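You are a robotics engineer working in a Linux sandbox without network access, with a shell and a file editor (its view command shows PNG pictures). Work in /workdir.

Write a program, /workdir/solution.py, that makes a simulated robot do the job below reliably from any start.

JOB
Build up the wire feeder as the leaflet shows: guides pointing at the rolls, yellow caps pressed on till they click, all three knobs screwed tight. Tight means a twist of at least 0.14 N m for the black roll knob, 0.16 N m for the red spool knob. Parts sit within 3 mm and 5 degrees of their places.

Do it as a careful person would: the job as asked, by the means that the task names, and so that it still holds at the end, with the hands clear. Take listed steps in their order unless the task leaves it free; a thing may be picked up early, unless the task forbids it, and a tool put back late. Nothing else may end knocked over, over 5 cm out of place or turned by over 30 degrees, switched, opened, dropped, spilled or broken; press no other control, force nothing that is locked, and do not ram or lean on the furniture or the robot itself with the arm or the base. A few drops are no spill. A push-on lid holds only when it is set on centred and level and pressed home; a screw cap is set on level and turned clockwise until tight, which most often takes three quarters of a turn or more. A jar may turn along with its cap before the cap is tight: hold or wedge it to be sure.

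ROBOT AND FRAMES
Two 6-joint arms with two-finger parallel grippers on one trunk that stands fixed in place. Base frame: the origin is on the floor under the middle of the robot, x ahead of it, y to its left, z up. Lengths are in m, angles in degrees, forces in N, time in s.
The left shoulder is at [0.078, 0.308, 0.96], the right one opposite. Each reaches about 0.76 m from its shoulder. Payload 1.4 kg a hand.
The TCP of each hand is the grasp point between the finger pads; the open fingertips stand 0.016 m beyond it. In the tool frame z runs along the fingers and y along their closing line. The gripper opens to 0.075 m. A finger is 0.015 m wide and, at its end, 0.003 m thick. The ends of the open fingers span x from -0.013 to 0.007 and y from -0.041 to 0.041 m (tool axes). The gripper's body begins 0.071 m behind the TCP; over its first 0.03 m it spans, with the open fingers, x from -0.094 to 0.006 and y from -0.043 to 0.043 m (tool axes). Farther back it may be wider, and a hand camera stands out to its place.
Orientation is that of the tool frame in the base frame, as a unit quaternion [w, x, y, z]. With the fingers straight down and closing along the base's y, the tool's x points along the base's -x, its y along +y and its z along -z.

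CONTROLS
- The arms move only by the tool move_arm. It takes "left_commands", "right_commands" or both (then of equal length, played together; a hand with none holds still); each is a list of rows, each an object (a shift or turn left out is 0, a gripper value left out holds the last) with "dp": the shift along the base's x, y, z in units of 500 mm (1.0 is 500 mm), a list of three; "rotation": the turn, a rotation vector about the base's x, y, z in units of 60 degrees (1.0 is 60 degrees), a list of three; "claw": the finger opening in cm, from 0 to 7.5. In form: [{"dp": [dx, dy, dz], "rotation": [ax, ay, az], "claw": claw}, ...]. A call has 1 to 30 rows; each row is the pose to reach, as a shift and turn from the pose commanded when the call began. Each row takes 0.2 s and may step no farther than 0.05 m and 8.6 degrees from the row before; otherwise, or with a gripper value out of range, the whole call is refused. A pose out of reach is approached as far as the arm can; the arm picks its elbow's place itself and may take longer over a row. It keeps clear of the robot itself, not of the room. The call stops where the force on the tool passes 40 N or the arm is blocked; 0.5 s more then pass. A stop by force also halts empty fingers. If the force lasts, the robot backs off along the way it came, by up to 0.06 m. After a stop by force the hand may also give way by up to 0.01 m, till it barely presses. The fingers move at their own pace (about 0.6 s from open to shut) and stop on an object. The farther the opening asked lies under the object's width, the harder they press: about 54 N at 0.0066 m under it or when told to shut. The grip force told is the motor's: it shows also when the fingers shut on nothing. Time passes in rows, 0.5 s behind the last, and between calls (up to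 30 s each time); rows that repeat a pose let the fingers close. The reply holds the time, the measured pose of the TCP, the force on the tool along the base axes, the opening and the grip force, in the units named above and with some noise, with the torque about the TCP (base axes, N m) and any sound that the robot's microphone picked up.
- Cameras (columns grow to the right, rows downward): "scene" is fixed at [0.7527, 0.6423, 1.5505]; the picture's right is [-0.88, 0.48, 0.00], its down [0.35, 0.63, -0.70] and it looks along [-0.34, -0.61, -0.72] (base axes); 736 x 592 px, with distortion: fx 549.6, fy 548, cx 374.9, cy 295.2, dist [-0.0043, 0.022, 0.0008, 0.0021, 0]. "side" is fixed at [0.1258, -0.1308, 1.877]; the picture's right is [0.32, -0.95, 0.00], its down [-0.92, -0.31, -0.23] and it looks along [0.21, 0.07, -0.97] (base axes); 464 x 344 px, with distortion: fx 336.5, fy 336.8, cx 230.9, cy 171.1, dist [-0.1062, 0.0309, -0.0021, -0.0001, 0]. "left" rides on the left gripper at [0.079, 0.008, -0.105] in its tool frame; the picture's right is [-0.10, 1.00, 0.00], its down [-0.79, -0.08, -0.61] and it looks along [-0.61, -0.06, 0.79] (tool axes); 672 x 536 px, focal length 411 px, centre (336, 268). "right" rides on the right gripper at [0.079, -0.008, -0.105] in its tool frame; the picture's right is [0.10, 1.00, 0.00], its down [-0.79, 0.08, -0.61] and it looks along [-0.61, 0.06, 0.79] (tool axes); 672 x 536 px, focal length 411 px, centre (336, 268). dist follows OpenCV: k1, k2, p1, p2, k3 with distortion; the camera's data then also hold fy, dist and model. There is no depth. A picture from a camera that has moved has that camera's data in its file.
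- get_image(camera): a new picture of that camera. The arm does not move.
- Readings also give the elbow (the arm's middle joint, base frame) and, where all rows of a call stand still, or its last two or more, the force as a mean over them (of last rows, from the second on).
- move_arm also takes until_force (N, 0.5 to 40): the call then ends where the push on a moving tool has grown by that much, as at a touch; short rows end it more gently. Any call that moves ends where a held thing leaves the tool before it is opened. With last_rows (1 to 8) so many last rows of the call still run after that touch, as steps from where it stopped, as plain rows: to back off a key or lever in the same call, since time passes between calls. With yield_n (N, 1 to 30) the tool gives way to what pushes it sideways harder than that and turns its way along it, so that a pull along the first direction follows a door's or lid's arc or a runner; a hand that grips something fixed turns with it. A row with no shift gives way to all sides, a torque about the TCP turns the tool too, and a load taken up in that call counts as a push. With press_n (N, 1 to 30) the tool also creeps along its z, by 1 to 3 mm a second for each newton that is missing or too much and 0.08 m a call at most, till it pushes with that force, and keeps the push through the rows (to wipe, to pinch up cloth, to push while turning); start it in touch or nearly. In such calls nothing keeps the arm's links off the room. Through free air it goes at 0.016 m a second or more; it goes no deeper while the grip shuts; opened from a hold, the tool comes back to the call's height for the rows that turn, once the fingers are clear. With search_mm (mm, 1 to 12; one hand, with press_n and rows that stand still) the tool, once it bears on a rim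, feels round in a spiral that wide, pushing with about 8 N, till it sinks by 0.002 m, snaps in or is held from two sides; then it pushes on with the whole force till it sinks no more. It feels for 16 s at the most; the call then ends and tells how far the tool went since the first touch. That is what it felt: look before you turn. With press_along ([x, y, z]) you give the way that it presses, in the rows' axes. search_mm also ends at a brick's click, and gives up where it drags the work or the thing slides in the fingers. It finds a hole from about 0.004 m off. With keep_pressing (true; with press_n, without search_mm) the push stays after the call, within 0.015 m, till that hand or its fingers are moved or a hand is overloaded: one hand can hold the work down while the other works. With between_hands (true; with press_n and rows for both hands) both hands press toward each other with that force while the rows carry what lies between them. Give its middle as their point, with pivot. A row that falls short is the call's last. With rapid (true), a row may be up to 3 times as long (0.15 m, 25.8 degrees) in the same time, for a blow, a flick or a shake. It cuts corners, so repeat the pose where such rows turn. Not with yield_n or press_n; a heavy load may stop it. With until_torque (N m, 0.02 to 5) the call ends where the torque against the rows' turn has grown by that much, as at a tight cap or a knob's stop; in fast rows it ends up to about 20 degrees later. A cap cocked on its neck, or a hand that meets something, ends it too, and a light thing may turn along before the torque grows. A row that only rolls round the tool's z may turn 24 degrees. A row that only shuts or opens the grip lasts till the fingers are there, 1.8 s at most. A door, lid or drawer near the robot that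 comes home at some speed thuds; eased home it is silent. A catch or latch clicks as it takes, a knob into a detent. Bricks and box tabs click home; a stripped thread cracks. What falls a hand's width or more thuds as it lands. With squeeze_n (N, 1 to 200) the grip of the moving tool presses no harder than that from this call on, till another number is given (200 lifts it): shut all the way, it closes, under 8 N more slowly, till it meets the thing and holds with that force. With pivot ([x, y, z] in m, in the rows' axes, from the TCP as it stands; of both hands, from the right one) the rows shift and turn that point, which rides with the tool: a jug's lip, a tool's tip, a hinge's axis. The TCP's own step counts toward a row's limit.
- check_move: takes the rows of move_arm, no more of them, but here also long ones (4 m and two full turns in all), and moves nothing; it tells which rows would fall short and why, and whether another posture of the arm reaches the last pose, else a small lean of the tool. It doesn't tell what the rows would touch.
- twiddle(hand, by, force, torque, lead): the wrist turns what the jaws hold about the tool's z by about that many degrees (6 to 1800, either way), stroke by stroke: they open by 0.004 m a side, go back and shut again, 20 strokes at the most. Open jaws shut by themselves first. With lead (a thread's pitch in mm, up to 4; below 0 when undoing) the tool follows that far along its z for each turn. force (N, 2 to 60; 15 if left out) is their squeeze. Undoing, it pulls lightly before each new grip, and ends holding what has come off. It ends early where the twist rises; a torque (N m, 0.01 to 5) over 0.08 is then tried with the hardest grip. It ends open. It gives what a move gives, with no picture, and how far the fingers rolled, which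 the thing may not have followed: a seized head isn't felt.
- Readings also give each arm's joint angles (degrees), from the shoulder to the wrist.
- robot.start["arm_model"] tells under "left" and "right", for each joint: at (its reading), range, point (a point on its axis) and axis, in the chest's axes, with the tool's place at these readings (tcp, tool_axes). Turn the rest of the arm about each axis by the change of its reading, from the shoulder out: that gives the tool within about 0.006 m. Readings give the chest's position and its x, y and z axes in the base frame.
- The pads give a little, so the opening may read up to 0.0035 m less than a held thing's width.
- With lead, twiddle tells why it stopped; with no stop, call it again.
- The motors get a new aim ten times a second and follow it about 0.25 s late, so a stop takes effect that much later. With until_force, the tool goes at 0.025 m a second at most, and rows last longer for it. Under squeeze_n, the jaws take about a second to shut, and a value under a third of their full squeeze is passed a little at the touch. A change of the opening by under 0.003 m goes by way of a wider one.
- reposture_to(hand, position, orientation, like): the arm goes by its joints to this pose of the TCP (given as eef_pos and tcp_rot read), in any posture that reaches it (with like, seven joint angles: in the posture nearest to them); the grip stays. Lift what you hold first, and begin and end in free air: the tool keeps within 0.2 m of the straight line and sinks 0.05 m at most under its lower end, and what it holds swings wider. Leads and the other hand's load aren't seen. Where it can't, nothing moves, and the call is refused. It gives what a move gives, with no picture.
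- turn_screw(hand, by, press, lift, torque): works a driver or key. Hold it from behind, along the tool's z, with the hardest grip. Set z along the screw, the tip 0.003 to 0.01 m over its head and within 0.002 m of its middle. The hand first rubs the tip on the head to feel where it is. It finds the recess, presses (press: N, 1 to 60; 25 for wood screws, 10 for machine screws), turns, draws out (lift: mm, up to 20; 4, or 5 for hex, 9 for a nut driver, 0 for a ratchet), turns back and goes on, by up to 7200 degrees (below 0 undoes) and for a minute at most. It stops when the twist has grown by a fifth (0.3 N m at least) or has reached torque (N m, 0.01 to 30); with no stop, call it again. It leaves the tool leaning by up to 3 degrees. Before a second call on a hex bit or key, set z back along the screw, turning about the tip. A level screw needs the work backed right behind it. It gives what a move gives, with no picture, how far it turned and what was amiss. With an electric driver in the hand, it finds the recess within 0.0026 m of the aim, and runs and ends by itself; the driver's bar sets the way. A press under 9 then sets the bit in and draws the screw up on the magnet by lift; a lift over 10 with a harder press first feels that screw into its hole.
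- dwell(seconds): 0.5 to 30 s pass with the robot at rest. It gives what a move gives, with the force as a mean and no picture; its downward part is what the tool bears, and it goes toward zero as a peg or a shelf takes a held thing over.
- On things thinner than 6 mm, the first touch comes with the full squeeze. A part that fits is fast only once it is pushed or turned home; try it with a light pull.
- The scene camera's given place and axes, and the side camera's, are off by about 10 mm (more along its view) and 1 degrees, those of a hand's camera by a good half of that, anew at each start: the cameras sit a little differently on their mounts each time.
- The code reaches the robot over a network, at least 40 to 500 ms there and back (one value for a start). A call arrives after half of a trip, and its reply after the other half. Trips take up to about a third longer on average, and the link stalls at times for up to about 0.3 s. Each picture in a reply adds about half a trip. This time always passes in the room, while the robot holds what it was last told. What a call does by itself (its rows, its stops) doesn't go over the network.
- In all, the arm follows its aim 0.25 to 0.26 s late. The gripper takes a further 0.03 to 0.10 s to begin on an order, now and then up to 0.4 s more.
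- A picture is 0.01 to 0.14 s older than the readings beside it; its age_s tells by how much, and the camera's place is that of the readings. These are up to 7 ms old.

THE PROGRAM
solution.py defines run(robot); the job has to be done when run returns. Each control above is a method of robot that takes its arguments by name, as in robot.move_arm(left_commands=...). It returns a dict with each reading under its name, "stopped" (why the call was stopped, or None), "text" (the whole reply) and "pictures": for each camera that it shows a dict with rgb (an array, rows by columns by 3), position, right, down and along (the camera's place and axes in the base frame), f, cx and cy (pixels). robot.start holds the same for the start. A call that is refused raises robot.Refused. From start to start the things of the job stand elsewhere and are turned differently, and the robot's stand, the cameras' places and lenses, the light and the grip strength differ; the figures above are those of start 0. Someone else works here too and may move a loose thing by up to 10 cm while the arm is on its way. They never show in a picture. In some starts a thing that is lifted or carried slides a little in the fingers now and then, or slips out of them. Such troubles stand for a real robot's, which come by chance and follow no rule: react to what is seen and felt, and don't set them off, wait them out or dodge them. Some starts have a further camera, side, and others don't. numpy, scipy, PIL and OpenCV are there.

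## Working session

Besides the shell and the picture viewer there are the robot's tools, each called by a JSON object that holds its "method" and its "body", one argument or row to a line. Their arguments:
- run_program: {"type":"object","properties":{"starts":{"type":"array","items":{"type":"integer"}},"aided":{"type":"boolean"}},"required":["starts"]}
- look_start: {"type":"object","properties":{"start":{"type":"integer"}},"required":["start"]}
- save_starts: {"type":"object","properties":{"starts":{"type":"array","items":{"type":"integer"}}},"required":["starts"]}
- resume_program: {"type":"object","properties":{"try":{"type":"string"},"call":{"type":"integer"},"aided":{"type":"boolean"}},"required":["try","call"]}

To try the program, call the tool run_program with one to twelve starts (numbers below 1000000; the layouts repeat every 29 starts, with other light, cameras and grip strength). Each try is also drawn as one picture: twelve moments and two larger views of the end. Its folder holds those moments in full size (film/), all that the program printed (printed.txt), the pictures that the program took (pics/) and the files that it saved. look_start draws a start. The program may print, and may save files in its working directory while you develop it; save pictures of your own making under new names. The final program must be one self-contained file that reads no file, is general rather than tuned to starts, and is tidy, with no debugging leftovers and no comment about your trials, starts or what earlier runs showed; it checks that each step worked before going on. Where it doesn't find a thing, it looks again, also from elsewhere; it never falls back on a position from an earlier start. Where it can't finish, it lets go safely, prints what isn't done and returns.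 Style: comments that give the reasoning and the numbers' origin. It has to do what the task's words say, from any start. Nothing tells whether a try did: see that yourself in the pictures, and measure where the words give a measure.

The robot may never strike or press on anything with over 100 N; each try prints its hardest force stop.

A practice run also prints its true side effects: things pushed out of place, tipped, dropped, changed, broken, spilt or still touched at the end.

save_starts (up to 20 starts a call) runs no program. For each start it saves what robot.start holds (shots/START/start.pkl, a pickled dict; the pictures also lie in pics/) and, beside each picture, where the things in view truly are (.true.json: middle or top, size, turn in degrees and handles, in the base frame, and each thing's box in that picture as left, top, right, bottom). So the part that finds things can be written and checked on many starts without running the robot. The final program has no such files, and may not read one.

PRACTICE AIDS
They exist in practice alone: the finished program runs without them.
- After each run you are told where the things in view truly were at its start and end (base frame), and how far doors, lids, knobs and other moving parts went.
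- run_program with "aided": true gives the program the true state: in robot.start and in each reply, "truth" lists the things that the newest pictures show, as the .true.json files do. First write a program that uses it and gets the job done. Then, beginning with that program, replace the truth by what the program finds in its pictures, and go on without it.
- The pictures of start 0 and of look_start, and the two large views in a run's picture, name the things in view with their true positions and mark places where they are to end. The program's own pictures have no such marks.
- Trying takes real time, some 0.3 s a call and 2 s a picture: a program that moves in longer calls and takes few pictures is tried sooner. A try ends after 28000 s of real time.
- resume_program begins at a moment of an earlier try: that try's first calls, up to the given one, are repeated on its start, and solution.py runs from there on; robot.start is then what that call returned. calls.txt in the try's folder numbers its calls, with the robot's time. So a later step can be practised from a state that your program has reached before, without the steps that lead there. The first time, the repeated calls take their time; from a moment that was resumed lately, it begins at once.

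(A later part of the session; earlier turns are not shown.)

```bash
cd /workdir/src; cat p0_head.py p1_geometry.py p2_shapes.py p3_models.py
```

```text
"""Builds up the wire feeder in the order of its leaflet.

The parts fit with a play of under a millimetre, while the arms are soft and truly lie
millimetres and degrees from their readings. So everything is measured against the feeder:

1. Edge models of the fingers, the plate and the parts are fitted to the pictures.
2. Each arm is calibrated on views of the plate, and then takes stock of the parts.
3. A part is looked at from close by, picked up, measured in the hand, pecked into the mouth
   of its seat and slid home. Caps are pressed till they click, knobs turned till they are tight.
4. Each step is checked by sight, grip, sound or torque. After a setback the part is sought anew.

Units are m, radians and N, unless a comment or a factor MM or DEG says otherwise.
Poses are 4 x 4 matrices.
"""
import contextlib
import itertools
from collections import namedtuple
from functools import cached_property, lru_cache

import cv2
import numpy as np
from scipy.spatial import ConvexHull
from scipy.spatial.transform import Rotation

MM = 0.001
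DEG = np.pi / 180
SIDES = ("left", "right")


# ---------------------------------------------------------------- rigid motions

def rx(a):
    c, s = np.cos(a), np.sin(a)
    return np.array([[1, 0, 0], [0, c, -s], [0, s, c]])


def ry(a):
    c, s = np.cos(a), np.sin(a)
    return np.array([[c, 0, s], [0, 1, 0], [-s, 0, c]])


def rz(a):
    c, s = np.cos(a), np.sin(a)
    return np.array([[c, -s, 0], [s, c, 0], [0, 0, 1]])


def pose(R=np.eye(3), p=(0, 0, 0)):
    T = np.eye(4)
    T[:3, :3], T[:3, 3] = R, p
    return T


def shift(x=0.0, y=0.0, z=0.0):
    return pose(p=(x, y, z))


def spin(a):
    return pose(rz(a))


def inv(T):
    return pose(T[:3, :3].T, -T[:3, :3].T @ T[:3, 3])


def apply(T, points):
    return np.asarray(points) @ T[:3, :3].T + T[:3, 3]


def rotvec(R):
    return Rotation.from_matrix(R).as_rotvec()


def twist(x):
    """Pose from six numbers: a shift and a rotation vector."""
    return pose(cv2.Rodrigues(np.array(x[3:], float))[0], x[:3])


def untwist(T):
    return np.r_[T[:3, 3], rotvec(T[:3, :3])]


def adjoint(T):
    """Carries a small twist from frame T into T's parent frame."""
    R = T[:3, :3]
    return np.block([[R, np.cross(T[:3, 3], R.T).T], [np.zeros((3, 3)), R]])


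def norm(v):
    return np.linalg.norm(v, axis=-1)


def unit(v):
    return v / np.maximum(norm(v), 1e-12)[..., None]


def wrap(a, period=2 * np.pi):
    return (a + period / 2) % period - period / 2


def yaw_of(T):
    return np.arctan2(T[1, 0], T[0, 0])


def tilt_of(T):
    return np.arccos(np.clip(T[2, 2], -1, 1))


# ------------------------------------------------------------------- kinematics
# Lengths and axes are those of robot.start["arm_model"], whose third joint is
# locked. Joints here: swing, shoulder, elbow, wrist pitch, wrist yaw, roll.
# The limits are the model's ranges less 2 degrees. The elbow is also kept 6 degrees
# short of straight, and from bringing the hand too near the arm's own base.

BASE = {"left": np.array([0.06, 0.3, 0.96]), "right": np.array([0.06, -0.3, 0.96])}
LINKS = np.array([[0.02, 0, 0], [0, 0, 0.264], [0.245, 0, 0.06],
                  [0, 0, -0.074], [0, 0, 0], [-0.044, 0, -0.1663]])
AXES = (2, 1, 1, 1, 0, 2)
LOWER = np.array([-140, -88, -70, -178, -88, -118]) * DEG
UPPER = np.array([140, 118, 60, -2, 88, 118]) * DEG
FINGERS_DOWN = np.diag([-1.0, 1, -1])


def leaning(heading, pitch):
    """The tool's orientation with the fingers swung out from straight down by `pitch` degrees."""
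    return rz(heading) @ ry(-pitch * DEG) @ FINGERS_DOWN


def chain(side, q):
    """Tool pose, and a point on and the direction of each joint's axis."""
    R, p, points, axes = np.eye(3), BASE[side], [], []
    for angle, axis, link in zip(q, AXES, LINKS):
        points.append(p)
        axes.append(R[:, axis])
        R = R @ (rx, ry, rz)[axis](angle)
        p = p + R @ link
    return pose(R @ FINGERS_DOWN, p), np.array(points), np.array(axes)


def fk(side, q):
    return chain(side, q)[0]


def jacobian(side, q):
    T, points, axes = chain(side, q)
    return np.vstack([np.cross(axes, T[:3, 3] - points).T, axes.T])


def limited(q):
    """The posture within the limits. Shoulder and wrist make up for an elbow that is held back."""
    return np.clip(q + max(0, LOWER[2] - q[2]) * np.array([0, -0.5, 1, -0.5, 0, 0]), LOWER - DEG, UPPER + DEG)


def ik(side, T):
    """Elbow-up joints nearest to a tool pose, and how much reach is left to spare."""
    R = T[:3, :3] @ FINGERS_DOWN
    wrist = T[:3, 3] - R @ LINKS[5] - BASE[side]
    swing = np.arctan2(wrist[1], wrist[0])
    M = rz(-swing) @ R
    pitch = np.arctan2(M[0, 2], M[2, 2])
    x, _, z = rz(-swing) @ wrist - ry(pitch) @ LINKS[3] - LINKS[0]
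    d, a, b = np.hypot(x, z), norm(LINKS[1]), norm(LINKS[2])
    spare, d = a + b - d, np.clip(d, 0.05, a + b - 1e-6)
    shoulder = np.arctan2(x, z) - np.arccos((a * a + d * d - b * b) / (2 * a * d))
    elbow = (np.pi - np.arccos((a * a + b * b - d * d) / (2 * a * b))
             - np.arctan2(LINKS[2, 0], LINKS[2, 2]))
    return np.array([swing, shoulder, elbow, pitch - shoulder - elbow,
                     np.arcsin(-M[1, 2]), np.arctan2(M[1, 0], M[1, 1])]), spare


# ----------------------------------------------------------------------- shapes

def ring(r, z, x=0, y=0, n=32):
    """Polygon whose mean radius is r."""
    a = np.arange(n) * 2 * np.pi / n
    r *= 1 + (np.pi / n) ** 2 / 3
    return np.c_[x + r * np.cos(a), y + r * np.sin(a), np.full(n, z)]


def rect(x0, x1, y0, y1, z):
    return np.array([[x0, y0, z], [x1, y0, z], [x1, y1, z], [x0, y1, z]], float)


def toothed(n, root, tip, root_half, tip_half, z):
    tooth = np.array([[root, -root_half, z], [tip, -tip_half, z],
                      [tip, tip_half, z], [root, root_half, z]])
    return np.vstack([tooth @ rz(k * 2 * np.pi / n).T for k in range(n)])


class Shape:
    """Convex solids (given in mm) with points sampled along their edges."""

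    def __init__(self, spacing=1.0):
        self.spacing, self.rows, self.solids = spacing, [], []

    def _edge(self, a, b, normal1, normal2, sharp, owner, spacing=None):
        n = max(1, round(norm(b - a) / (spacing or self.spacing)))
        points = a + (np.arange(n)[:, None] + 0.5) / n * (b - a)
        rest = np.r_[unit(b - a), normal1, normal2, sharp, owner]
        self.rows.append(np.c_[points * MM, np.tile(rest, (n, 1))])

    def solid(self, low, high, edges=True, creases=True, foot=True):
        """Solid between two polygons. Without creases only its outline shows."""
        n, owner = len(low), len(self.solids)
        low2, high2 = np.roll(low, -1, 0), np.roll(high, -1, 0)
        walls = unit(np.cross(low2 - low + high2 - high, high - low))
        up = unit(np.cross(high[1] - high[0], high[2] - high[1]))
        normals, corners = np.vstack([walls, up, -up]), np.vstack([low, high]) * MM
        self.solids.append((normals, (corners @ normals.T).max(0), corners))
        for i in range(n if edges else 0):
            self._edge(high[i], high2[i], walls[i], up, creases, owner)
            self._edge(low[i], high[i], walls[i], walls[i - 1], creases and n < 9, owner)
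            if foot:
                self._edge(low[i], low2[i], walls[i], -up, creases, owner)
        return self

    def cylinder(self, r, z0, z1, x=0, y=0, n=32, **how):
        return self.solid(ring(r, z0, x, y, n), ring(r, z1, x, y, n), **how)

    def box(self, x0, x1, y0, y1, z0, z1, **how):
        return self.solid(rect(x0, x1, y0, y1, z0), rect(x0, x1, y0, y1, z1), **how)

    def nose(self, r0, r1, x0, x1, z):
        """A cone or cylinder that lies along x."""
        R = ry(np.sign(x1 - x0) * np.pi / 2)
        return self.solid(ring(r0, 0, n=16) @ R.T + (x0, 0, z), ring(r1, 0, n=16) @ R.T + (x1, 0, z))

    def line(self, points, normal=(0, 0, 1), spacing=None):
        """An edge on a face, seen from the side to which `normal` points."""
            self._edge(a, b, normal, normal, True, -1, spacing)
        return self

    def loop(self, points, **how):
        return self.line(np.vstack([points, points[:1]]), **how)

    def done(self):
        rows = np.vstack(self.rows)
        self.points, self.along = rows[:, :3], rows[:, 3:6]
        self.normal1, self.normal2 = rows[:, 6:9], rows[:, 9:12]
        self.sharp, self.owner = rows[:, 12] > 0, rows[:, 13]
        self.corners = np.vstack([corners for _, _, corners in self.solids])
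        return self

    def hides(self, eye, points, grow, owner=-1):
        """Which of the points lie behind one of the solids, grown by `grow`."""
        hidden = np.zeros(len(points), bool)
        distance, rays = norm(points - eye), unit(points - eye)
        for k, (normals, offsets, corners) in enumerate(self.solids):
            middle = corners.mean(0)
            radius = norm(corners - middle).max() + 2 * abs(grow)
            near = norm(middle - eye) ** 2 - (rays @ (middle - eye)) ** 2 < radius ** 2
            i = np.flatnonzero(near & ~hidden & (owner != k))
            if len(i):
                slope = rays[i] @ normals.T + 1e-12
                t = (offsets + grow - normals @ eye) / slope
                enter, leave = np.where(slope < 0, t, 0).max(1), np.where(slope > 0, t, 9).min(1)
                hidden[i] = enter < np.minimum(leave, distance[i] - 0.2 * MM)
        return hidden

    def visible(self, eye):
        """Indices of the edge points that show from `eye`: outlines and creases."""
        sight = eye - self.points
        front1, front2 = (sight * self.normal1).sum(1) > 0, (sight * self.normal2).sum(1) > 0
        i = np.flatnonzero((front1 != front2) | (front1 & self.sharp))
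        return i[~self.hides(eye, self.points[i], -0.05 * MM, self.owner[i])]

    def distance(self, points, limit=0.03):
        """Lower bound on each point's distance from the shape, up to `limit`; negative inside."""
        result = np.full(len(points), limit)
        for normals, offsets, corners in self.solids:
            near = ((points > corners.min(0) - limit) & (points < corners.max(0) + limit)).all(1)
            if near.any():
                result[near] = np.minimum(result[near], (points[near] @ normals.T - offsets).max(1))
        return result


# ------------------------------------------------------- the feeder and its parts
# Sizes are in mm, measured by fitting these shapes to close-up pictures.
# Plate frame: origin in the middle of its top, x along the wire from the spool
# to the outlet, y from the pinion towards the pressure arms.
# Part frames: origin at the foot of the part, on the axis on which it is fitted.

DOWN = (0, 0, -1)
PLATE_HEIGHT = 42 * MM
SOCKETS = ((-23, -11.15), (55, -11.15), (133, -11.15))
SHAFT = (55, -44.5)
STUDS = ((19, -26.7), (91, -26.7))
ARM_SEATS = ((19, 22.3), (91, 22.3))
LONG_PINS = tuple((x - 20, y) for x, y in ARM_SEATS)
SPINDLE = (-108, 21.4)


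def plate_shape():
    s = Shape(1.5).box(-170, 170, -80, 80, -42, -0.5, edges=False)
    s.box(-193, 193, -12, 12, -42, -35, edges=False)       # the two lugs that bolt it down
    s.loop(rect(-168, 168, -78, 78, 0), spacing=4)
    for x, y in itertools.product((-160, 160), (-70, 70)):
        s.loop(ring(3.3, 0.3, x, y, 16))
    for x, y in SOCKETS:
        s.box(x - 10.1, x + 10.1, y - 10.1, y + 10.1, 0, 7, creases=False)
    s.box(SHAFT[0] - 3.75, SHAFT[0] + 3.75, SHAFT[1] - 3.75, SHAFT[1] + 3.75, 0, 15.4)
    posts = [(19.8, 0, 3, *SPINDLE, 64), (7.9, 3, 46.5, *SPINDLE, 32), (4.7, 46.5, 60.3, *SPINDLE, 24)]
    for stud, (x, y) in zip(STUDS, ARM_SEATS):
        posts += [(3.9, 0, 30, *stud, 24), (3.9, 0, 33.3, x - 20, y, 24), (3.9, 0, 15.4, x + 20, y, 24)]
    for post in posts:
        s.cylinder(*post, creases=False)
    return s.done()


def leaflet_shape(lean=30.8 * DEG):
    """An A3 sheet that leans back on its stand; origin in the middle of its lower edge."""
    y, z = 302.5 * np.sin(lean), 302.5 * np.cos(lean)
    s = Shape(6).solid(rect(-212, 212, 0, y + 2, 0), rect(-212, 212, y, y + 2, z), edges=False)
    outline = np.array([(-212, 0, 0), (212, 0, 0), (212, y, z), (-212, y, z)])
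    return s.loop(outline, normal=(0, -np.cos(lean), np.sin(lean))).done()


def trunk_shape():
    """The beam that carries the arms, as large as check_move takes it, and their bases. In the base frame."""
    s = Shape()
    for y in range(-432, 432, 108):
        s.box(-60, 162, y, y + 108, 815, 895, edges=False)
    for x, y, _ in BASE.values():
        s.cylinder(50, 895, 1010, x / MM, y / MM, 12)
    return s.done()


def finger_shape(opening):
    """The two fingers in the tool frame, with the outline that the hand's camera sees."""
    outline = np.array([(6.7, 20.6, -43.2), (6.5, 7.6, -11.4), (6.3, 2.7, 16.4),
                        (5.4, 0.05, 16.4), (-6.8, -0.3, 13.9), (-44.3, 1.7, -28.2)])
    s, half = Shape(), opening / MM / 2
    for sign in (-1, 1):
        points = (outline + (0, half, 0)) * (1, sign, 1)
        s.line(points if half > 20 else points[:4], normal=(1, 0, 0))
        sections = [rect(back, 6.5, *sorted((sign * half, sign * (half + thick))), z)
                    for back, thick, z in ((-82, 30, -71), (-30, 7.6, -11.4), (-6, 2.7, 16.4))]
        for low, high in zip(sections, sections[1:]):
            s.solid(low, high, edges=False)
    return s.done()


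def guide_shape(*back):
    return Shape().box(-6.8, 6.8, -6.8, 6.8, 0.1, 31.8).nose(4.3, 1.1, 7, 19, 14).nose(*back, 14).done()


def arm_shape():
    s = Shape().box(-29, 29, -10, 10, 0, 24.4).box(-8, 8, -29.2, -10, 20.5, 24.4)
    s.cylinder(11, 9.1, 18.3, 0, -22).loop(ring(3.85, 24.8, 0, -22))
    return s.loop(ring(4.35, 24.4, -20, 0)).loop(ring(4.35, 24.4, 20, 0)).done()


def spool_shape():
    s = Shape(1.5).cylinder(50, 0, 3, n=96).cylinder(44, 3, 42, n=48).cylinder(50, 42, 45, n=96)
    s.loop(ring(28.85, 45, n=64)).loop(ring(11.2, 45)).loop(ring(8.25, 45))
    for k, y in itertools.product(range(3), (-1.2, 1.2)):
        s.line(np.array([(12, y, 45), (28, y, 45)]) @ rz(k * 120 * DEG).T, spacing=0.7)
    return s.done()


def gear_shape(teeth, hub, height, hole, detailed):
    """Module 1. Teeth would trap a rough guess, so the first fit uses a plain disc."""
    r = teeth / 2
    s = Shape().cylinder(r + 0.3, 0, 7.9, edges=not detailed, creases=False)
    s.cylinder(hub, 8, height).loop(hole + (0, 0, height), spacing=0.5).loop(hole, normal=DOWN, spacing=0.5)
    if detailed:
        s.loop(toothed(teeth, r - 1.15, r + 1, 1.05, 0.45, 8), spacing=2)
    return s.done()


def star_knob_shape():
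    s = Shape().cylinder(17.8, 0, 3).cylinder(16, 3, 19.7, edges=False)
    s.loop(ring(5.3, 19.8), spacing=0.5).loop(ring(5.3, 0), normal=DOWN)
    return s.loop(toothed(8, 14.1, 17.8, 3.7, 2, 19.8)).done()


class Kind:
    """A kind of part.

    colour: its class of pixels; filled: the least share of its outline that has it.
    shade: for a grey one, the range of its log brightness against the table's.
    period: the turn in degrees after which it looks the same (1: round).
    holds: (headings of the hand, width, lowest place for the fingertips, x, y).
    """

    def __init__(self, name, shape, colour, period, holds, shade=(-9, 9), filled=0.8, detailed=None):
        self.name, self.shape, self.colour, self.period = name, shape, colour, period
        self.holds, self.shade, self.filled, self.detailed = holds, shade, filled, detailed
        self.height, self.radius = shape.corners[:, 2].max(), norm(shape.corners[:, :2]).max()
        self.middle = np.array([0, 0, self.height / 2])


TABLE, GREY, GREEN, YELLOW, RED, BLUE = range(6)
ANY = range(0, 360, 15)
GUIDE_HOLDS = [((0, 180), 14, 15, 0, 0), ((90, 270), 14, 22, 0, 0)]
PINION_SIZES = 36, 9.9, 20, rect(-4.3, 4.3, -4.3, 4.3, 0)
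GEAR_SIZES = 44, 10.8, 19.1, ring(4.3, 0)

PLATE, LEAFLET, TRUNK = plate_shape(), leaflet_shape(), trunk_shape()
INLET = Kind("white inlet guide", guide_shape(5.4, 5.4, -7, -14), GREY, 360, GUIDE_HOLDS, (0, 9))
MIDDLE = Kind("green middle guide", guide_shape(4.3, 1.1, -7, -19), GREEN, 180, GUIDE_HOLDS)
OUTLET = Kind("brass outlet guide", guide_shape(5.4, 5.4, -7, -14), YELLOW, 360, GUIDE_HOLDS)
PINION = Kind("brass pinion", gear_shape(*PINION_SIZES, False), YELLOW, 90, [(ANY, 20, 10, 0, 0)],
              detailed=gear_shape(*PINION_SIZES, True))
GEAR = Kind("grey drive gear", gear_shape(*GEAR_SIZES, False), GREY, 1, [(ANY, 22, 10, 0, 0)], (-0.8, 0.2),
            detailed=gear_shape(*GEAR_SIZES, True))
ROLL = Kind("steel feed roll", Shape().cylinder(15, 0, 12).loop(ring(11.3, 12)).done(), GREY, 1,
            [(ANY, 30, 2.5, 0, 0)], (-0.5, 9), filled=0.5)
KNOB = Kind("black roll knob", Shape().cylinder(12.7, 0, 21.5).loop(ring(4.3, 0), normal=DOWN).done(), GREY, 1,
            [(ANY, 26, 7, 0, 0)], (-9, -0.6))
LEVER = Kind("red pressure arm", arm_shape(), RED, 360,
             [((90, 270), 58, 11, 0, y) for y in (0, -5)] + [((0, 180), 20, 13, x, 0) for x in (-20, 20)])
CAP = Kind("yellow pivot cap", Shape().cylinder(7.9, 0, 13.8).solid(ring(7.9, 13.8), ring(6.1, 16.5), foot=False)
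           .loop(ring(4.3, 0), normal=DOWN).done(), YELLOW, 1, [(ANY, 16, 3.5, 0, 0)])
# The spool is wider than the jaws: one finger takes its rim, the other the tube in its middle.
SPOOL = Kind("blue wire spool", spool_shape(), BLUE, 120,
             [((a + 90, a + 270), 61.2, 35, *(rz(a * DEG) @ (19.4, 0, 0))[:2]) for a in (0, 120, 240)], filled=0.5)
STAR_KNOB = Kind("red spool knob", star_knob_shape(), RED, 45, [(ANY, 35, 7, 0, 0)])
GUIDES, KNOBS = (INLET, MIDDLE, OUTLET), (KNOB, STAR_KNOB)
WEIGHTS = {SPOOL: 2.2}      # N, from the sag of the arm; the other parts are too light to matter
HOLLOWS = {SPOOL: (-15,), STAR_KNOB: (4,), GEAR: (3,), ROLL: (0,)}      # where a fingertip dips in, beyond the axis
KINDS = INLET, MIDDLE, OUTLET, PINION, GEAR, ROLL, KNOB, LEVER, CAP, SPOOL, STAR_KNOB

# The leaflet's steps in their order. turn: the part's heading on the plate, which may differ by
# any multiple of `any_turn`. Heights: the part's foot when home, the mouth at which it must be
# lined up, and the top of whatever it has to pass on the way there.
Seat = namedtuple("Seat", "kind xy turn any_turn foot mouth top")
SEATS = [Seat(INLET, SOCKETS[0], 0, 360, 0, 7, 7), Seat(MIDDLE, SOCKETS[1], 0, 180, 0, 7, 7),
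         Seat(OUTLET, SOCKETS[2], 180, 360, 0, 7, 7), Seat(PINION, SHAFT, 0, 90, 0, 16, 16),
         *(Seat(GEAR, xy, 0, 15, 0, 31, 31) for xy in STUDS),
         *(Seat(ROLL, xy, 0, 15, 8, 19.5, 31) for xy in STUDS),
         *(Seat(KNOB, xy, 0, 15, 20, 31, 31) for xy in STUDS),
         *(Seat(LEVER, xy, 0, 360, 0, 34, 34) for xy in ARM_SEATS),
         *(Seat(CAP, xy, 0, 15, 25.5, 34, 34) for xy in LONG_PINS),
         Seat(SPOOL, SPINDLE, 0, 15, 3, 47, 60.3), Seat(STAR_KNOB, SPINDLE, 0, 15, 48, 61.3, 61.3)]
```

```bash
cd /workdir/src; cat p4_vision.py
```

```text
# ----------------------------------------------------------------------- vision
# `view` always is the pose of a shape in the frame of the camera.

def tints(rgb):
    """The log ratios red/green and blue/green of each pixel, which shadows leave alone."""
    log = np.log(cv2.GaussianBlur(rgb, (0, 0), 0.8) + 8)
    return log[..., ::2] - log[..., 1:2]


def white_balance(rgb):
    """Gains that undo a camera's colour cast. In a wide view the grey things are the least green of all that is pale."""
    pale = tints(rgb).reshape(-1, 2)
    pale = pale[norm(pale - np.median(pale, 0)) < 0.3]
    red, blue = np.median(pale[pale.sum(1) >= np.percentile(pale.sum(1), 70)], 0)
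    return np.exp(np.float32([-red, 0, -blue]))


class Picture:
    """An undistorted picture; T is the camera's pose in the base frame."""

    def __init__(self, data, balance=None):
        self.rgb, self.f = np.ascontiguousarray(data["rgb"]), data["f"]
        # Pixel centres are at whole numbers here and at halves in the camera's data.
        self.centre = np.array([data["cx"], data["cy"]]) - 0.5
        self.size = np.array(self.rgb.shape[1::-1])
        if "dist" in data:
            given, square = (np.array([[self.f, 0, self.centre[0]], [0, fy, self.centre[1]], [0, 0, 1]])
                             for fy in (data["fy"], self.f))
            self.rgb = cv2.undistort(self.rgb, given, np.array(data["dist"]), None, square)
        axes = np.array([data["right"], data["down"], data["along"]]).T
        self.T = pose(Rotation.from_matrix(axes).as_matrix(), data["position"])
        self.smooth = cv2.GaussianBlur(self.rgb.astype(np.float32), (0, 0), 0.7)
        self.balance = white_balance(self.smooth) if balance is None else balance
        self.gradient = [cv2.Scharr(self.smooth, -1, *order) / 32 for order in ((1, 0), (0, 1))]
        self.in_front = []      # (shape, view) of known things that may hide others
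        self.maps = {}

    def pixels(self, points):
        return points[..., :2] / np.maximum(points[..., 2:], MM) * self.f + self.centre

    def inside(self, uv, border=3):
        return ((uv > border) & (uv < self.size - 1 - border)).all(-1)

    def rays(self, uv):
        xy = (np.asarray(uv) - self.centre) / self.f
        return np.concatenate([xy, np.ones_like(xy[..., :1])], -1)

    def on_level(self, uv, z):
        """Where the rays through these pixels meet the level plane at height z."""
        rays = self.rays(uv) @ self.T[:3, :3].T
        return self.T[:3, 3] + rays * (z - self.T[2, 3]) / np.minimum(rays[..., 2:], -0.01)

    def edges_across(self, uv, normals, reach):
        """Offsets and weights of the four clearest edges along each normal."""
        steps = np.arange(-reach, reach + 1.0)
        grid = (uv[:, None] + steps[:, None] * normals[:, None]).astype(np.float32)
        gx, gy = (cv2.remap(g, grid, None, cv2.INTER_CUBIC) for g in self.gradient)
        nx, ny = normals[:, 0, None, None], normals[:, 1, None, None]
        across, along = norm(gx * nx + gy * ny), norm(gy * nx - gx * ny)
        a, b, c = across[:, :-2], across[:, 1:-1], across[:, 2:]
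        # An edge counts only as far as it runs the way of the model's edge.
        strength = np.where((b > a) & (b >= c), np.maximum(b - 1.5 * along[:, 1:-1], 0), 0)
        offset = steps[1:-1] + 0.5 * (a - c) / np.minimum(a - 2 * b + c, -1e-6)
        best = np.argsort(-strength, 1)[:, :4]
        strength, offset = (np.take_along_axis(v, best, 1) for v in (strength, offset))
        # Three grey levels a pixel is just clear of the cameras' grain.
        weight = strength ** 2 / (strength ** 2 + 9) * np.sqrt(strength / (strength[:, :1] + 1e-6))
        return np.clip(offset, -reach, reach), weight

    def edge_maps(self, shrink):
        """For eight directions, how much each pixel stands out as an edge of that direction."""
        if shrink not in self.maps:
            small = cv2.resize(self.smooth, None, fx=1 / shrink, fy=1 / shrink, interpolation=cv2.INTER_AREA)
            gx, gy = (cv2.Scharr(small, -1, *order) / 32 for order in ((1, 0), (0, 1)))
            xx, xy, yy = (np.einsum("ijk,ijk->ij", *pair) for pair in ((gx, gx), (gx, gy), (gy, gy)))
            turns = np.arange(8, dtype=np.float32) * np.float32(np.pi / 8)
            across = [np.sqrt(np.abs(c * c * xx + 2 * c * s * xy + s * s * yy))
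                      for c, s in zip(np.cos(turns), np.sin(turns))]
            edges = [1 - 16 / (16 + np.maximum(across[k] - across[k - 4], 0) ** 2) for k in range(8)]
            self.maps[shrink] = np.array([cv2.GaussianBlur(e, (0, 0), 1.2) - cv2.blur(e, (17, 17)) / 2 for e in edges])
        return self.maps[shrink]

    @cached_property
    def colours(self):
        """The class of each pixel."""
        tint = tints(self.smooth * self.balance)
        # The table is the commonest pale green. Grey lies (0.15, 0.10) from it.
        counts, red, blue = np.histogram2d(*tint[::3, ::3].reshape(-1, 2).T, 15, [(-0.23, -0.08), (-0.19, -0.04)],
                                           weights=self.smooth[::3, ::3, 1].ravel() ** 2)
        i, j = np.unravel_index(cv2.blur(counts, (3, 3)).argmax(), counts.shape)
        tint = tint - (red[i:i + 2].mean(), blue[j:j + 2].mean())
        colours = np.where(norm(tint) < 0.08, TABLE, GREY)
        tint = tint - (0.15, 0.10)
        hue, vivid = np.arctan2(tint[..., 1], tint[..., 0]), norm(tint) > 0.4
        for colour, angle in ((GREEN, -146), (YELLOW, -76), (RED, -8), (BLUE, 138)):
            colours[vivid & (np.abs(wrap(hue - angle * DEG)) < 34 * DEG)] = colour
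        return colours

    def silhouette(self, things):
        """The pixels that these (shape, view) cover."""
        mask = np.zeros(self.size[::-1], np.uint8)
        for shape, view in things:
            for _, _, corners in shape.solids:
                points = apply(view, corners)
                ahead, behind = points[points[:, 2] > 0.01], points[points[:, 2] <= 0.01, None]
                if len(ahead):      # a solid is cut off 10 mm before the camera
                    cuts = ahead + (behind - ahead) * (ahead[:, 2:] - 0.01) / (ahead - behind)[..., 2:]
                    uv = self.pixels(np.vstack([ahead, *cuts]))
                    cv2.fillConvexPoly(mask, cv2.convexHull(np.round(uv).astype(np.int32)), 1)
        return mask


def edge_points(pic, shape, view):
    """Indices, pixels and normals of the shape's edge points that show in the picture."""
    i = shape.visible(inv(view)[:3, 3])
    points = apply(view, shape.points[i])
    i = i[(points[:, 2] > 0.03) & pic.inside(pic.pixels(points))]
    for other, other_view in pic.in_front:
        back = inv(other_view)
        i = i[~other.hides(back[:3, 3], apply(back @ view, shape.points[i]), 0.7 * MM)]
    points = apply(view, shape.points[i])
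    uv = pic.pixels(points)
    along = unit(pic.pixels(points + shape.along[i] @ view[:3, :3].T * 1e-4) - uv)
    return i, uv, np.c_[-along[:, 1], along[:, 0]]


class Fit:
    """Pulls a shape's edges onto those in the picture, from coarse to fine.

    `spread` is the uncertainty of the guess (shift and turn in the shape's frame),
    `blurs` the capture ranges in pixels. Gives view, its information matrix, and
    score: the share of the edge points that found an edge.
    """

    def __init__(self, pic, shape, guess, spread, blurs=(3, 1.5, 0.8)):
        self.view, self.information, self.score, self.count = guess, np.zeros((6, 6)), 0.0, 0
        prior = np.diag(1 / np.square(spread))
        for blur in blurs:
            i, uv, normals = edge_points(pic, shape, self.view)
            if len(i) < 12:
                return
            offsets, weights = pic.edges_across(uv, normals, int(2.5 * blur + 3))
            for _ in range(5):
                points = apply(self.view, shape.points[i])
                misses = offsets - ((pic.pixels(points) - uv) * normals).sum(1)[:, None]
                votes = weights * np.exp(-0.5 * (misses / blur) ** 2)
                total = votes.sum(1)
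                miss, found = (votes * misses).sum(1) / (total + 1e-9), total / (total + 0.25)
                pull = np.c_[normals, -(normals * points[:, :2]).sum(1) / points[:, 2]]
                pull = pull * pic.f / points[:, 2:] @ self.view[:3, :3]
                J = np.c_[pull, np.cross(shape.points[i], pull)]
                weighted = J.T * found / (1.5 * blur) ** 2
                step = np.linalg.solve(weighted @ J + prior,
                                       weighted @ miss - prior @ untwist(inv(guess) @ self.view))
                self.view = self.view @ twist(step)
        self.information, self.score, self.count = weighted @ J, found.mean() / 0.8, len(i)


def spread(across, up, tilt, turn):
    """Uncertainty of a pose, given in mm and degrees."""
    return np.array([across * MM, across * MM, up * MM, tilt * DEG, tilt * DEG, turn * DEG])


def slide(pic, shape, view, radius, normal):
    """Shifts a guess by up to `radius`, within the plane of that normal, to where its edges match best."""
    i, uv, normals = edge_points(pic, shape, view)
    if len(i) < 12:
        return 0.0, view
    middle = apply(view, shape.points[i].mean(0))
    shrink = 2 if pic.f / middle[2] * MM > 1.8 else 1
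    reach, every = int(radius * pic.f / middle[2] / shrink) + 1, len(i) // 150 + 1
    maps, steps = pic.edge_maps(shrink), np.arange(-reach, reach + 1)
    u, v = ((uv[::every] + 0.5) / shrink).astype(int).T[..., None, None]
    direction = np.round(np.arctan2(normals[::every, 1], normals[::every, 0]) * 8 / np.pi).astype(int) % 8
    match = maps[direction[:, None, None], np.clip(v + steps[:, None], 0, maps.shape[1] - 1),
                 np.clip(u + steps, 0, maps.shape[2] - 1)].mean(0)
    dv, du = np.unravel_index(match.argmax(), match.shape)
    ray = pic.rays(pic.pixels(middle) + shrink * steps[[du, dv]])
    return match.max(), shift(*(ray * (middle @ normal) / (ray @ normal) - middle)) @ view


def match_part(pic, kind, guesses, radius, doubt, ground=None):
    """The best fit of a part within `radius` of any of the guessed views. Without a ground, it is in the hand."""
    normal = np.array([0, 0, 1]) if ground is None else pic.T[2, :3]
    slid = sorted((slide(pic, kind.shape, view, radius, normal) for view in guesses), key=lambda s: -s[0])
    fits = []
    for _, view in slid:
        steps = [untwist(inv(fit.view) @ view) for fit in fits]
        if len(fits) < 5 and all(norm(s[:3]) > 2 * MM or norm(s[3:]) > doubt[3:].max() * 2 for s in steps):
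            fits.append(Fit(pic, kind.shape, view, doubt))
    fit = max(fits, key=lambda fit: fit.score if ground is None else judge(pic, kind, fit, ground))
    if kind.detailed and pic.f / fit.view[2, 3] * MM > 1.6:
        fit = max((Fit(pic, kind.detailed, fit.view @ spin(turn * DEG), doubt, (1.5, 1.2, 1, 0.8))
                   for turn in (range(-12, 13, 2) if kind is PINION else range(-4, 5, 2))), key=lambda fit: fit.score)
    return fit


def set_on(kind, R, place):
    """The pose of a part so turned, with its middle over the place and its lowest point level with it."""
    return pose(R, place - np.r_[(R @ kind.middle)[:2], (kind.shape.corners @ R[2]).min()])


@lru_cache(None)
def falls(kind):
    """The ways a part can have tipped over: onto each face of its hull above which its middle stays."""
    faces, turns = ConvexHull(kind.shape.corners).equations, {}
    for face in faces:
        foot = np.r_[kind.middle - (face @ np.r_[kind.middle, 1]) * face[:3], 1]
        tilt, side = np.arccos(np.clip(-face[2], -1, 1)), np.arctan2(face[1], face[0])
        # Rolls and spool are alike both ways up, and the guides are too slim to land on their heads.
        if (faces @ foot).max() < 1e-6 and 15 < tilt / DEG < (175 if kind in (ROLL, SPOOL, *GUIDES) else 181):
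            turns[round(tilt / (10 * DEG)), round(side / (90 * DEG)) % 4 * (kind.period >= 180)] = ry(tilt) @ rz(-side)
    return list(turns.values())


def resting(kind, place, tipped=False):
    """The poses in which a part can rest with its middle over this place."""
    turns = itertools.product(ANY, falls(kind)) if tipped else itertools.product(range(0, kind.period, 15), [np.eye(3)])
    return [set_on(kind, rz(heading * DEG) @ R, place) for heading, R in turns]


def settled(kind, T):
    """The pose in which a part comes to rest that is let go at T: it rolls on for as long as its middle sinks."""
    side, tilts = np.arctan2(-T[2, 1], -T[2, 0]), np.arange(0, 181, 5) * DEG
    downs = rz(side) @ (np.sin(tilts), 0 * tilts, -np.cos(tilts))
    heights, n = ((kind.shape.corners - kind.middle) @ downs).max(0), np.abs(tilts - tilt_of(T)).argmin()
    while heights[lower := min(max(n - 1, 0), min(n + 1, len(tilts) - 1), key=heights.item)] < heights[n]:
        n = lower
    place = np.r_[apply(T, kind.middle)[:2], apply(T, kind.shape.corners)[:, 2].min()]
    return set_on(kind, T[:3, :3] @ rz(side) @ ry(tilts[n] - tilt_of(T)) @ rz(-side), place)


class Sighting:
    """A loose part: how well it matched, its kind and pose, and how far off the camera was."""

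    def __init__(self, score, kind, T, distance):
        self.score, self.kind, self.T, self.range = score, kind, T, distance
        self.middle = apply(T, kind.middle)
        self.confirmed = False      # whether another picture has shown it there too


def filling(pic, kind, view):
    """The share of the part's outline that has its colour, as far as the fingers don't hide it."""
    inside = pic.silhouette([(kind.shape, view)]) > pic.silhouette(pic.in_front[:1])
    return (pic.colours[inside] == kind.colour).sum() / (inside.sum() + 1)


def judge(pic, kind, fit, ground):
    """A fit's score, lessened as far as the part's colour fails to fill its outline and end there."""
    free = pic.silhouette(pic.in_front) == 0
    outline = pic.silhouette([(kind.shape, fit.view)])
    band = int(4 * MM * pic.f / max(fit.view[2, 3], 0.05)) + 2
    near, far = (cv2.dilate(outline, np.ones((2 * r + 1, 2 * r + 1))) for r in (2, band))
    inside, around, own = (outline > 0) & free, (far > near) & free, pic.colours == kind.colour
    table = around & (pic.colours == TABLE)
    if (own & inside).sum() < 20 or not around.any():
        return 0.0
    if table.any():
        shade = np.log((np.median(pic.smooth[own & inside]) + 8) / (np.median(pic.smooth[table]) + 8))
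        if not kind.shade[0] < shade < kind.shade[1]:
            return 0.0
    shown = fit.count / len((kind.shape.visible(inv(fit.view)[:3, 3])))
    apart = 0.8 if kind.colour == ground else (1 - own[around].mean()) ** 2
    return fit.score * min(1, own[inside].mean() / kind.filled) * apart * min(1, 0.5 + shown)


def sight(pic, kind, poses, radius, ground=TABLE):
    """The part as it is best matched within `radius` of one of these poses, on a ground of that colour."""
    doubt = spread(4, 2, 0.5, 10) if ground == TABLE else spread(4, 4, 6, 10)       # on the plate it may lean on something
    fit = match_part(pic, kind, [inv(pic.T) @ T for T in poses], radius, doubt, ground)
    return Sighting(judge(pic, kind, fit, ground), kind, pic.T @ fit.view, norm(fit.view[:3, 3]))


def spot_parts(pic, kinds, z, within, tipped=False):
    """Parts of these kinds that rest at height z, at places for which `within` holds."""
    hidden = cv2.dilate(pic.silhouette(pic.in_front), np.ones((7, 7)))
    sightings = []
    for colour in {kind.colour for kind in kinds}:
        mask = ((pic.colours == colour) & (hidden == 0)).astype(np.uint8)
        mask = cv2.morphologyEx(mask, cv2.MORPH_OPEN, np.ones((2, 2)))
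        outlines, nesting = cv2.findContours(mask, cv2.RETR_CCOMP, cv2.CHAIN_APPROX_SIMPLE)
        for n, outline in enumerate(outlines):
            blob = cv2.moments(cv2.convexHull(outline))
            if blob["m00"] < 60 or nesting[0, n, 3] >= 0:
                continue
            uv, rivals = np.array([blob["m10"], blob["m01"]]) / blob["m00"], []
            for kind in (kind for kind in kinds if kind.colour == colour):
                place = pic.on_level(uv, z + kind.middle[2]) - kind.middle
                poses, sightline = resting(kind, place, tipped), pic.T[:3, 3] - place
                corners = pic.pixels(apply(inv(pic.T) @ poses[0], kind.shape.corners))
                # A far or grazing view tells too little of where a thing is.
                clear = norm(sightline) < (0.75 if unit(sightline)[2] > np.sin(20 * DEG) else 0.25)
                if clear and within(place) and 0.35 < blob["m00"] / cv2.contourArea(cv2.convexHull(np.float32(corners))) < 2:
                    rivals.append(sight(pic, kind, poses, 4 * MM + kind.radius / 3))
            for best in sorted(rivals, key=lambda part: part.score)[-1:]:
                # What the picture's border cuts off may be the corner of anything.
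                best.score *= 1 if pic.inside(outline, 1).all() else 0.76
                sightings.append(best)
    return sightings


def find_plate(pic, z):
    """Finds the plate by its three black sockets in a row and the black spool seat.

    z, the height of its top, need only be roughly right: the scale is fitted too.
    """
    log, grey = np.log(pic.smooth.mean(2) + 10), (pic.colours == GREY).astype(np.float32)
    size = int(0.045 * pic.f / (pic.T[2, 3] - z)) | 1
    darkness = cv2.GaussianBlur(cv2.morphologyEx(log, cv2.MORPH_BLACKHAT, np.ones((size, size))), (0, 0), size / 10)
    darkness *= cv2.blur(grey, (size, size)) ** 2
    peaks = (darkness == cv2.dilate(darkness, np.ones((size // 2, size // 2)))) & (darkness > 0.2)
    spots = pic.on_level(np.argwhere(peaks)[:, ::-1], z)
    dark = np.array([(*xy, 4) for xy in (*SOCKETS, SPINDLE)]) * MM
    bare = np.array([(x, y, 0) for x in (-145, -60, -35, 125, 150) for y in (-50, 55)]) * MM
    beside = np.array([(x, y, -42) for x in (-120, 0, 120) for y in (-115, 115)] + [(-215, 40, -42), (215, 40, -42)]) * MM
    evidence = ((dark, 2 * np.minimum(darkness, 0.5)), (bare, grey - 2 * darkness), (beside, pic.colours == TABLE))
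    guesses = []
    for (a, b), (i, j) in itertools.product(itertools.permutations(spots[norm(spots[:, :2]) < 0.9], 2),
                                            ((0, 1), (0, 2), (1, 2))):
        scale = norm(dark[j] - dark[i]) / norm(b - a)
        if 0.8 < scale < 1.25:
            socket = pic.T[:3, 3] + scale * (a - pic.T[:3, 3])
            view = inv(pic.T) @ pose(rz(np.arctan2(*(b - a)[1::-1])), socket) @ shift(*-dark[i])
            total = 0
            for points, image in evidence:
                u, v = np.clip(np.round(pic.pixels(apply(view, points))), 0, pic.size - 1).astype(int).T
                total += image[v, u].mean()
            guesses.append((total, view))
    guesses.sort(key=lambda guess: -guess[0])
    fits = [Fit(pic, PLATE, view, spread(15, 20, 3, 3), (8, 6, 4, 3, 2, 1.2, 0.8)) for _, view in guesses[:5]]
    return max(fits, key=lambda fit: fit.score, default=None)


def find_leaflet(pic, plate):
    """Fits the outline of the leaflet, which stands on the table somewhere behind the plate."""
    views = [inv(pic.T) @ plate @ shift(x, 0.17, -PLATE_HEIGHT) @ spin(turn * DEG)
             for x in (-0.1, 0, 0.1) for turn in range(-30, 31, 2)]
    slid = sorted((slide(pic, LEAFLET, view, 0.07, pic.T[2, :3]) for view in views), key=lambda s: -s[0])
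    return max((Fit(pic, LEAFLET, view, spread(10, 1, 0.3, 2)) for _, view in slid[:8]),
               key=lambda fit: fit.score * np.sqrt(fit.count))
```

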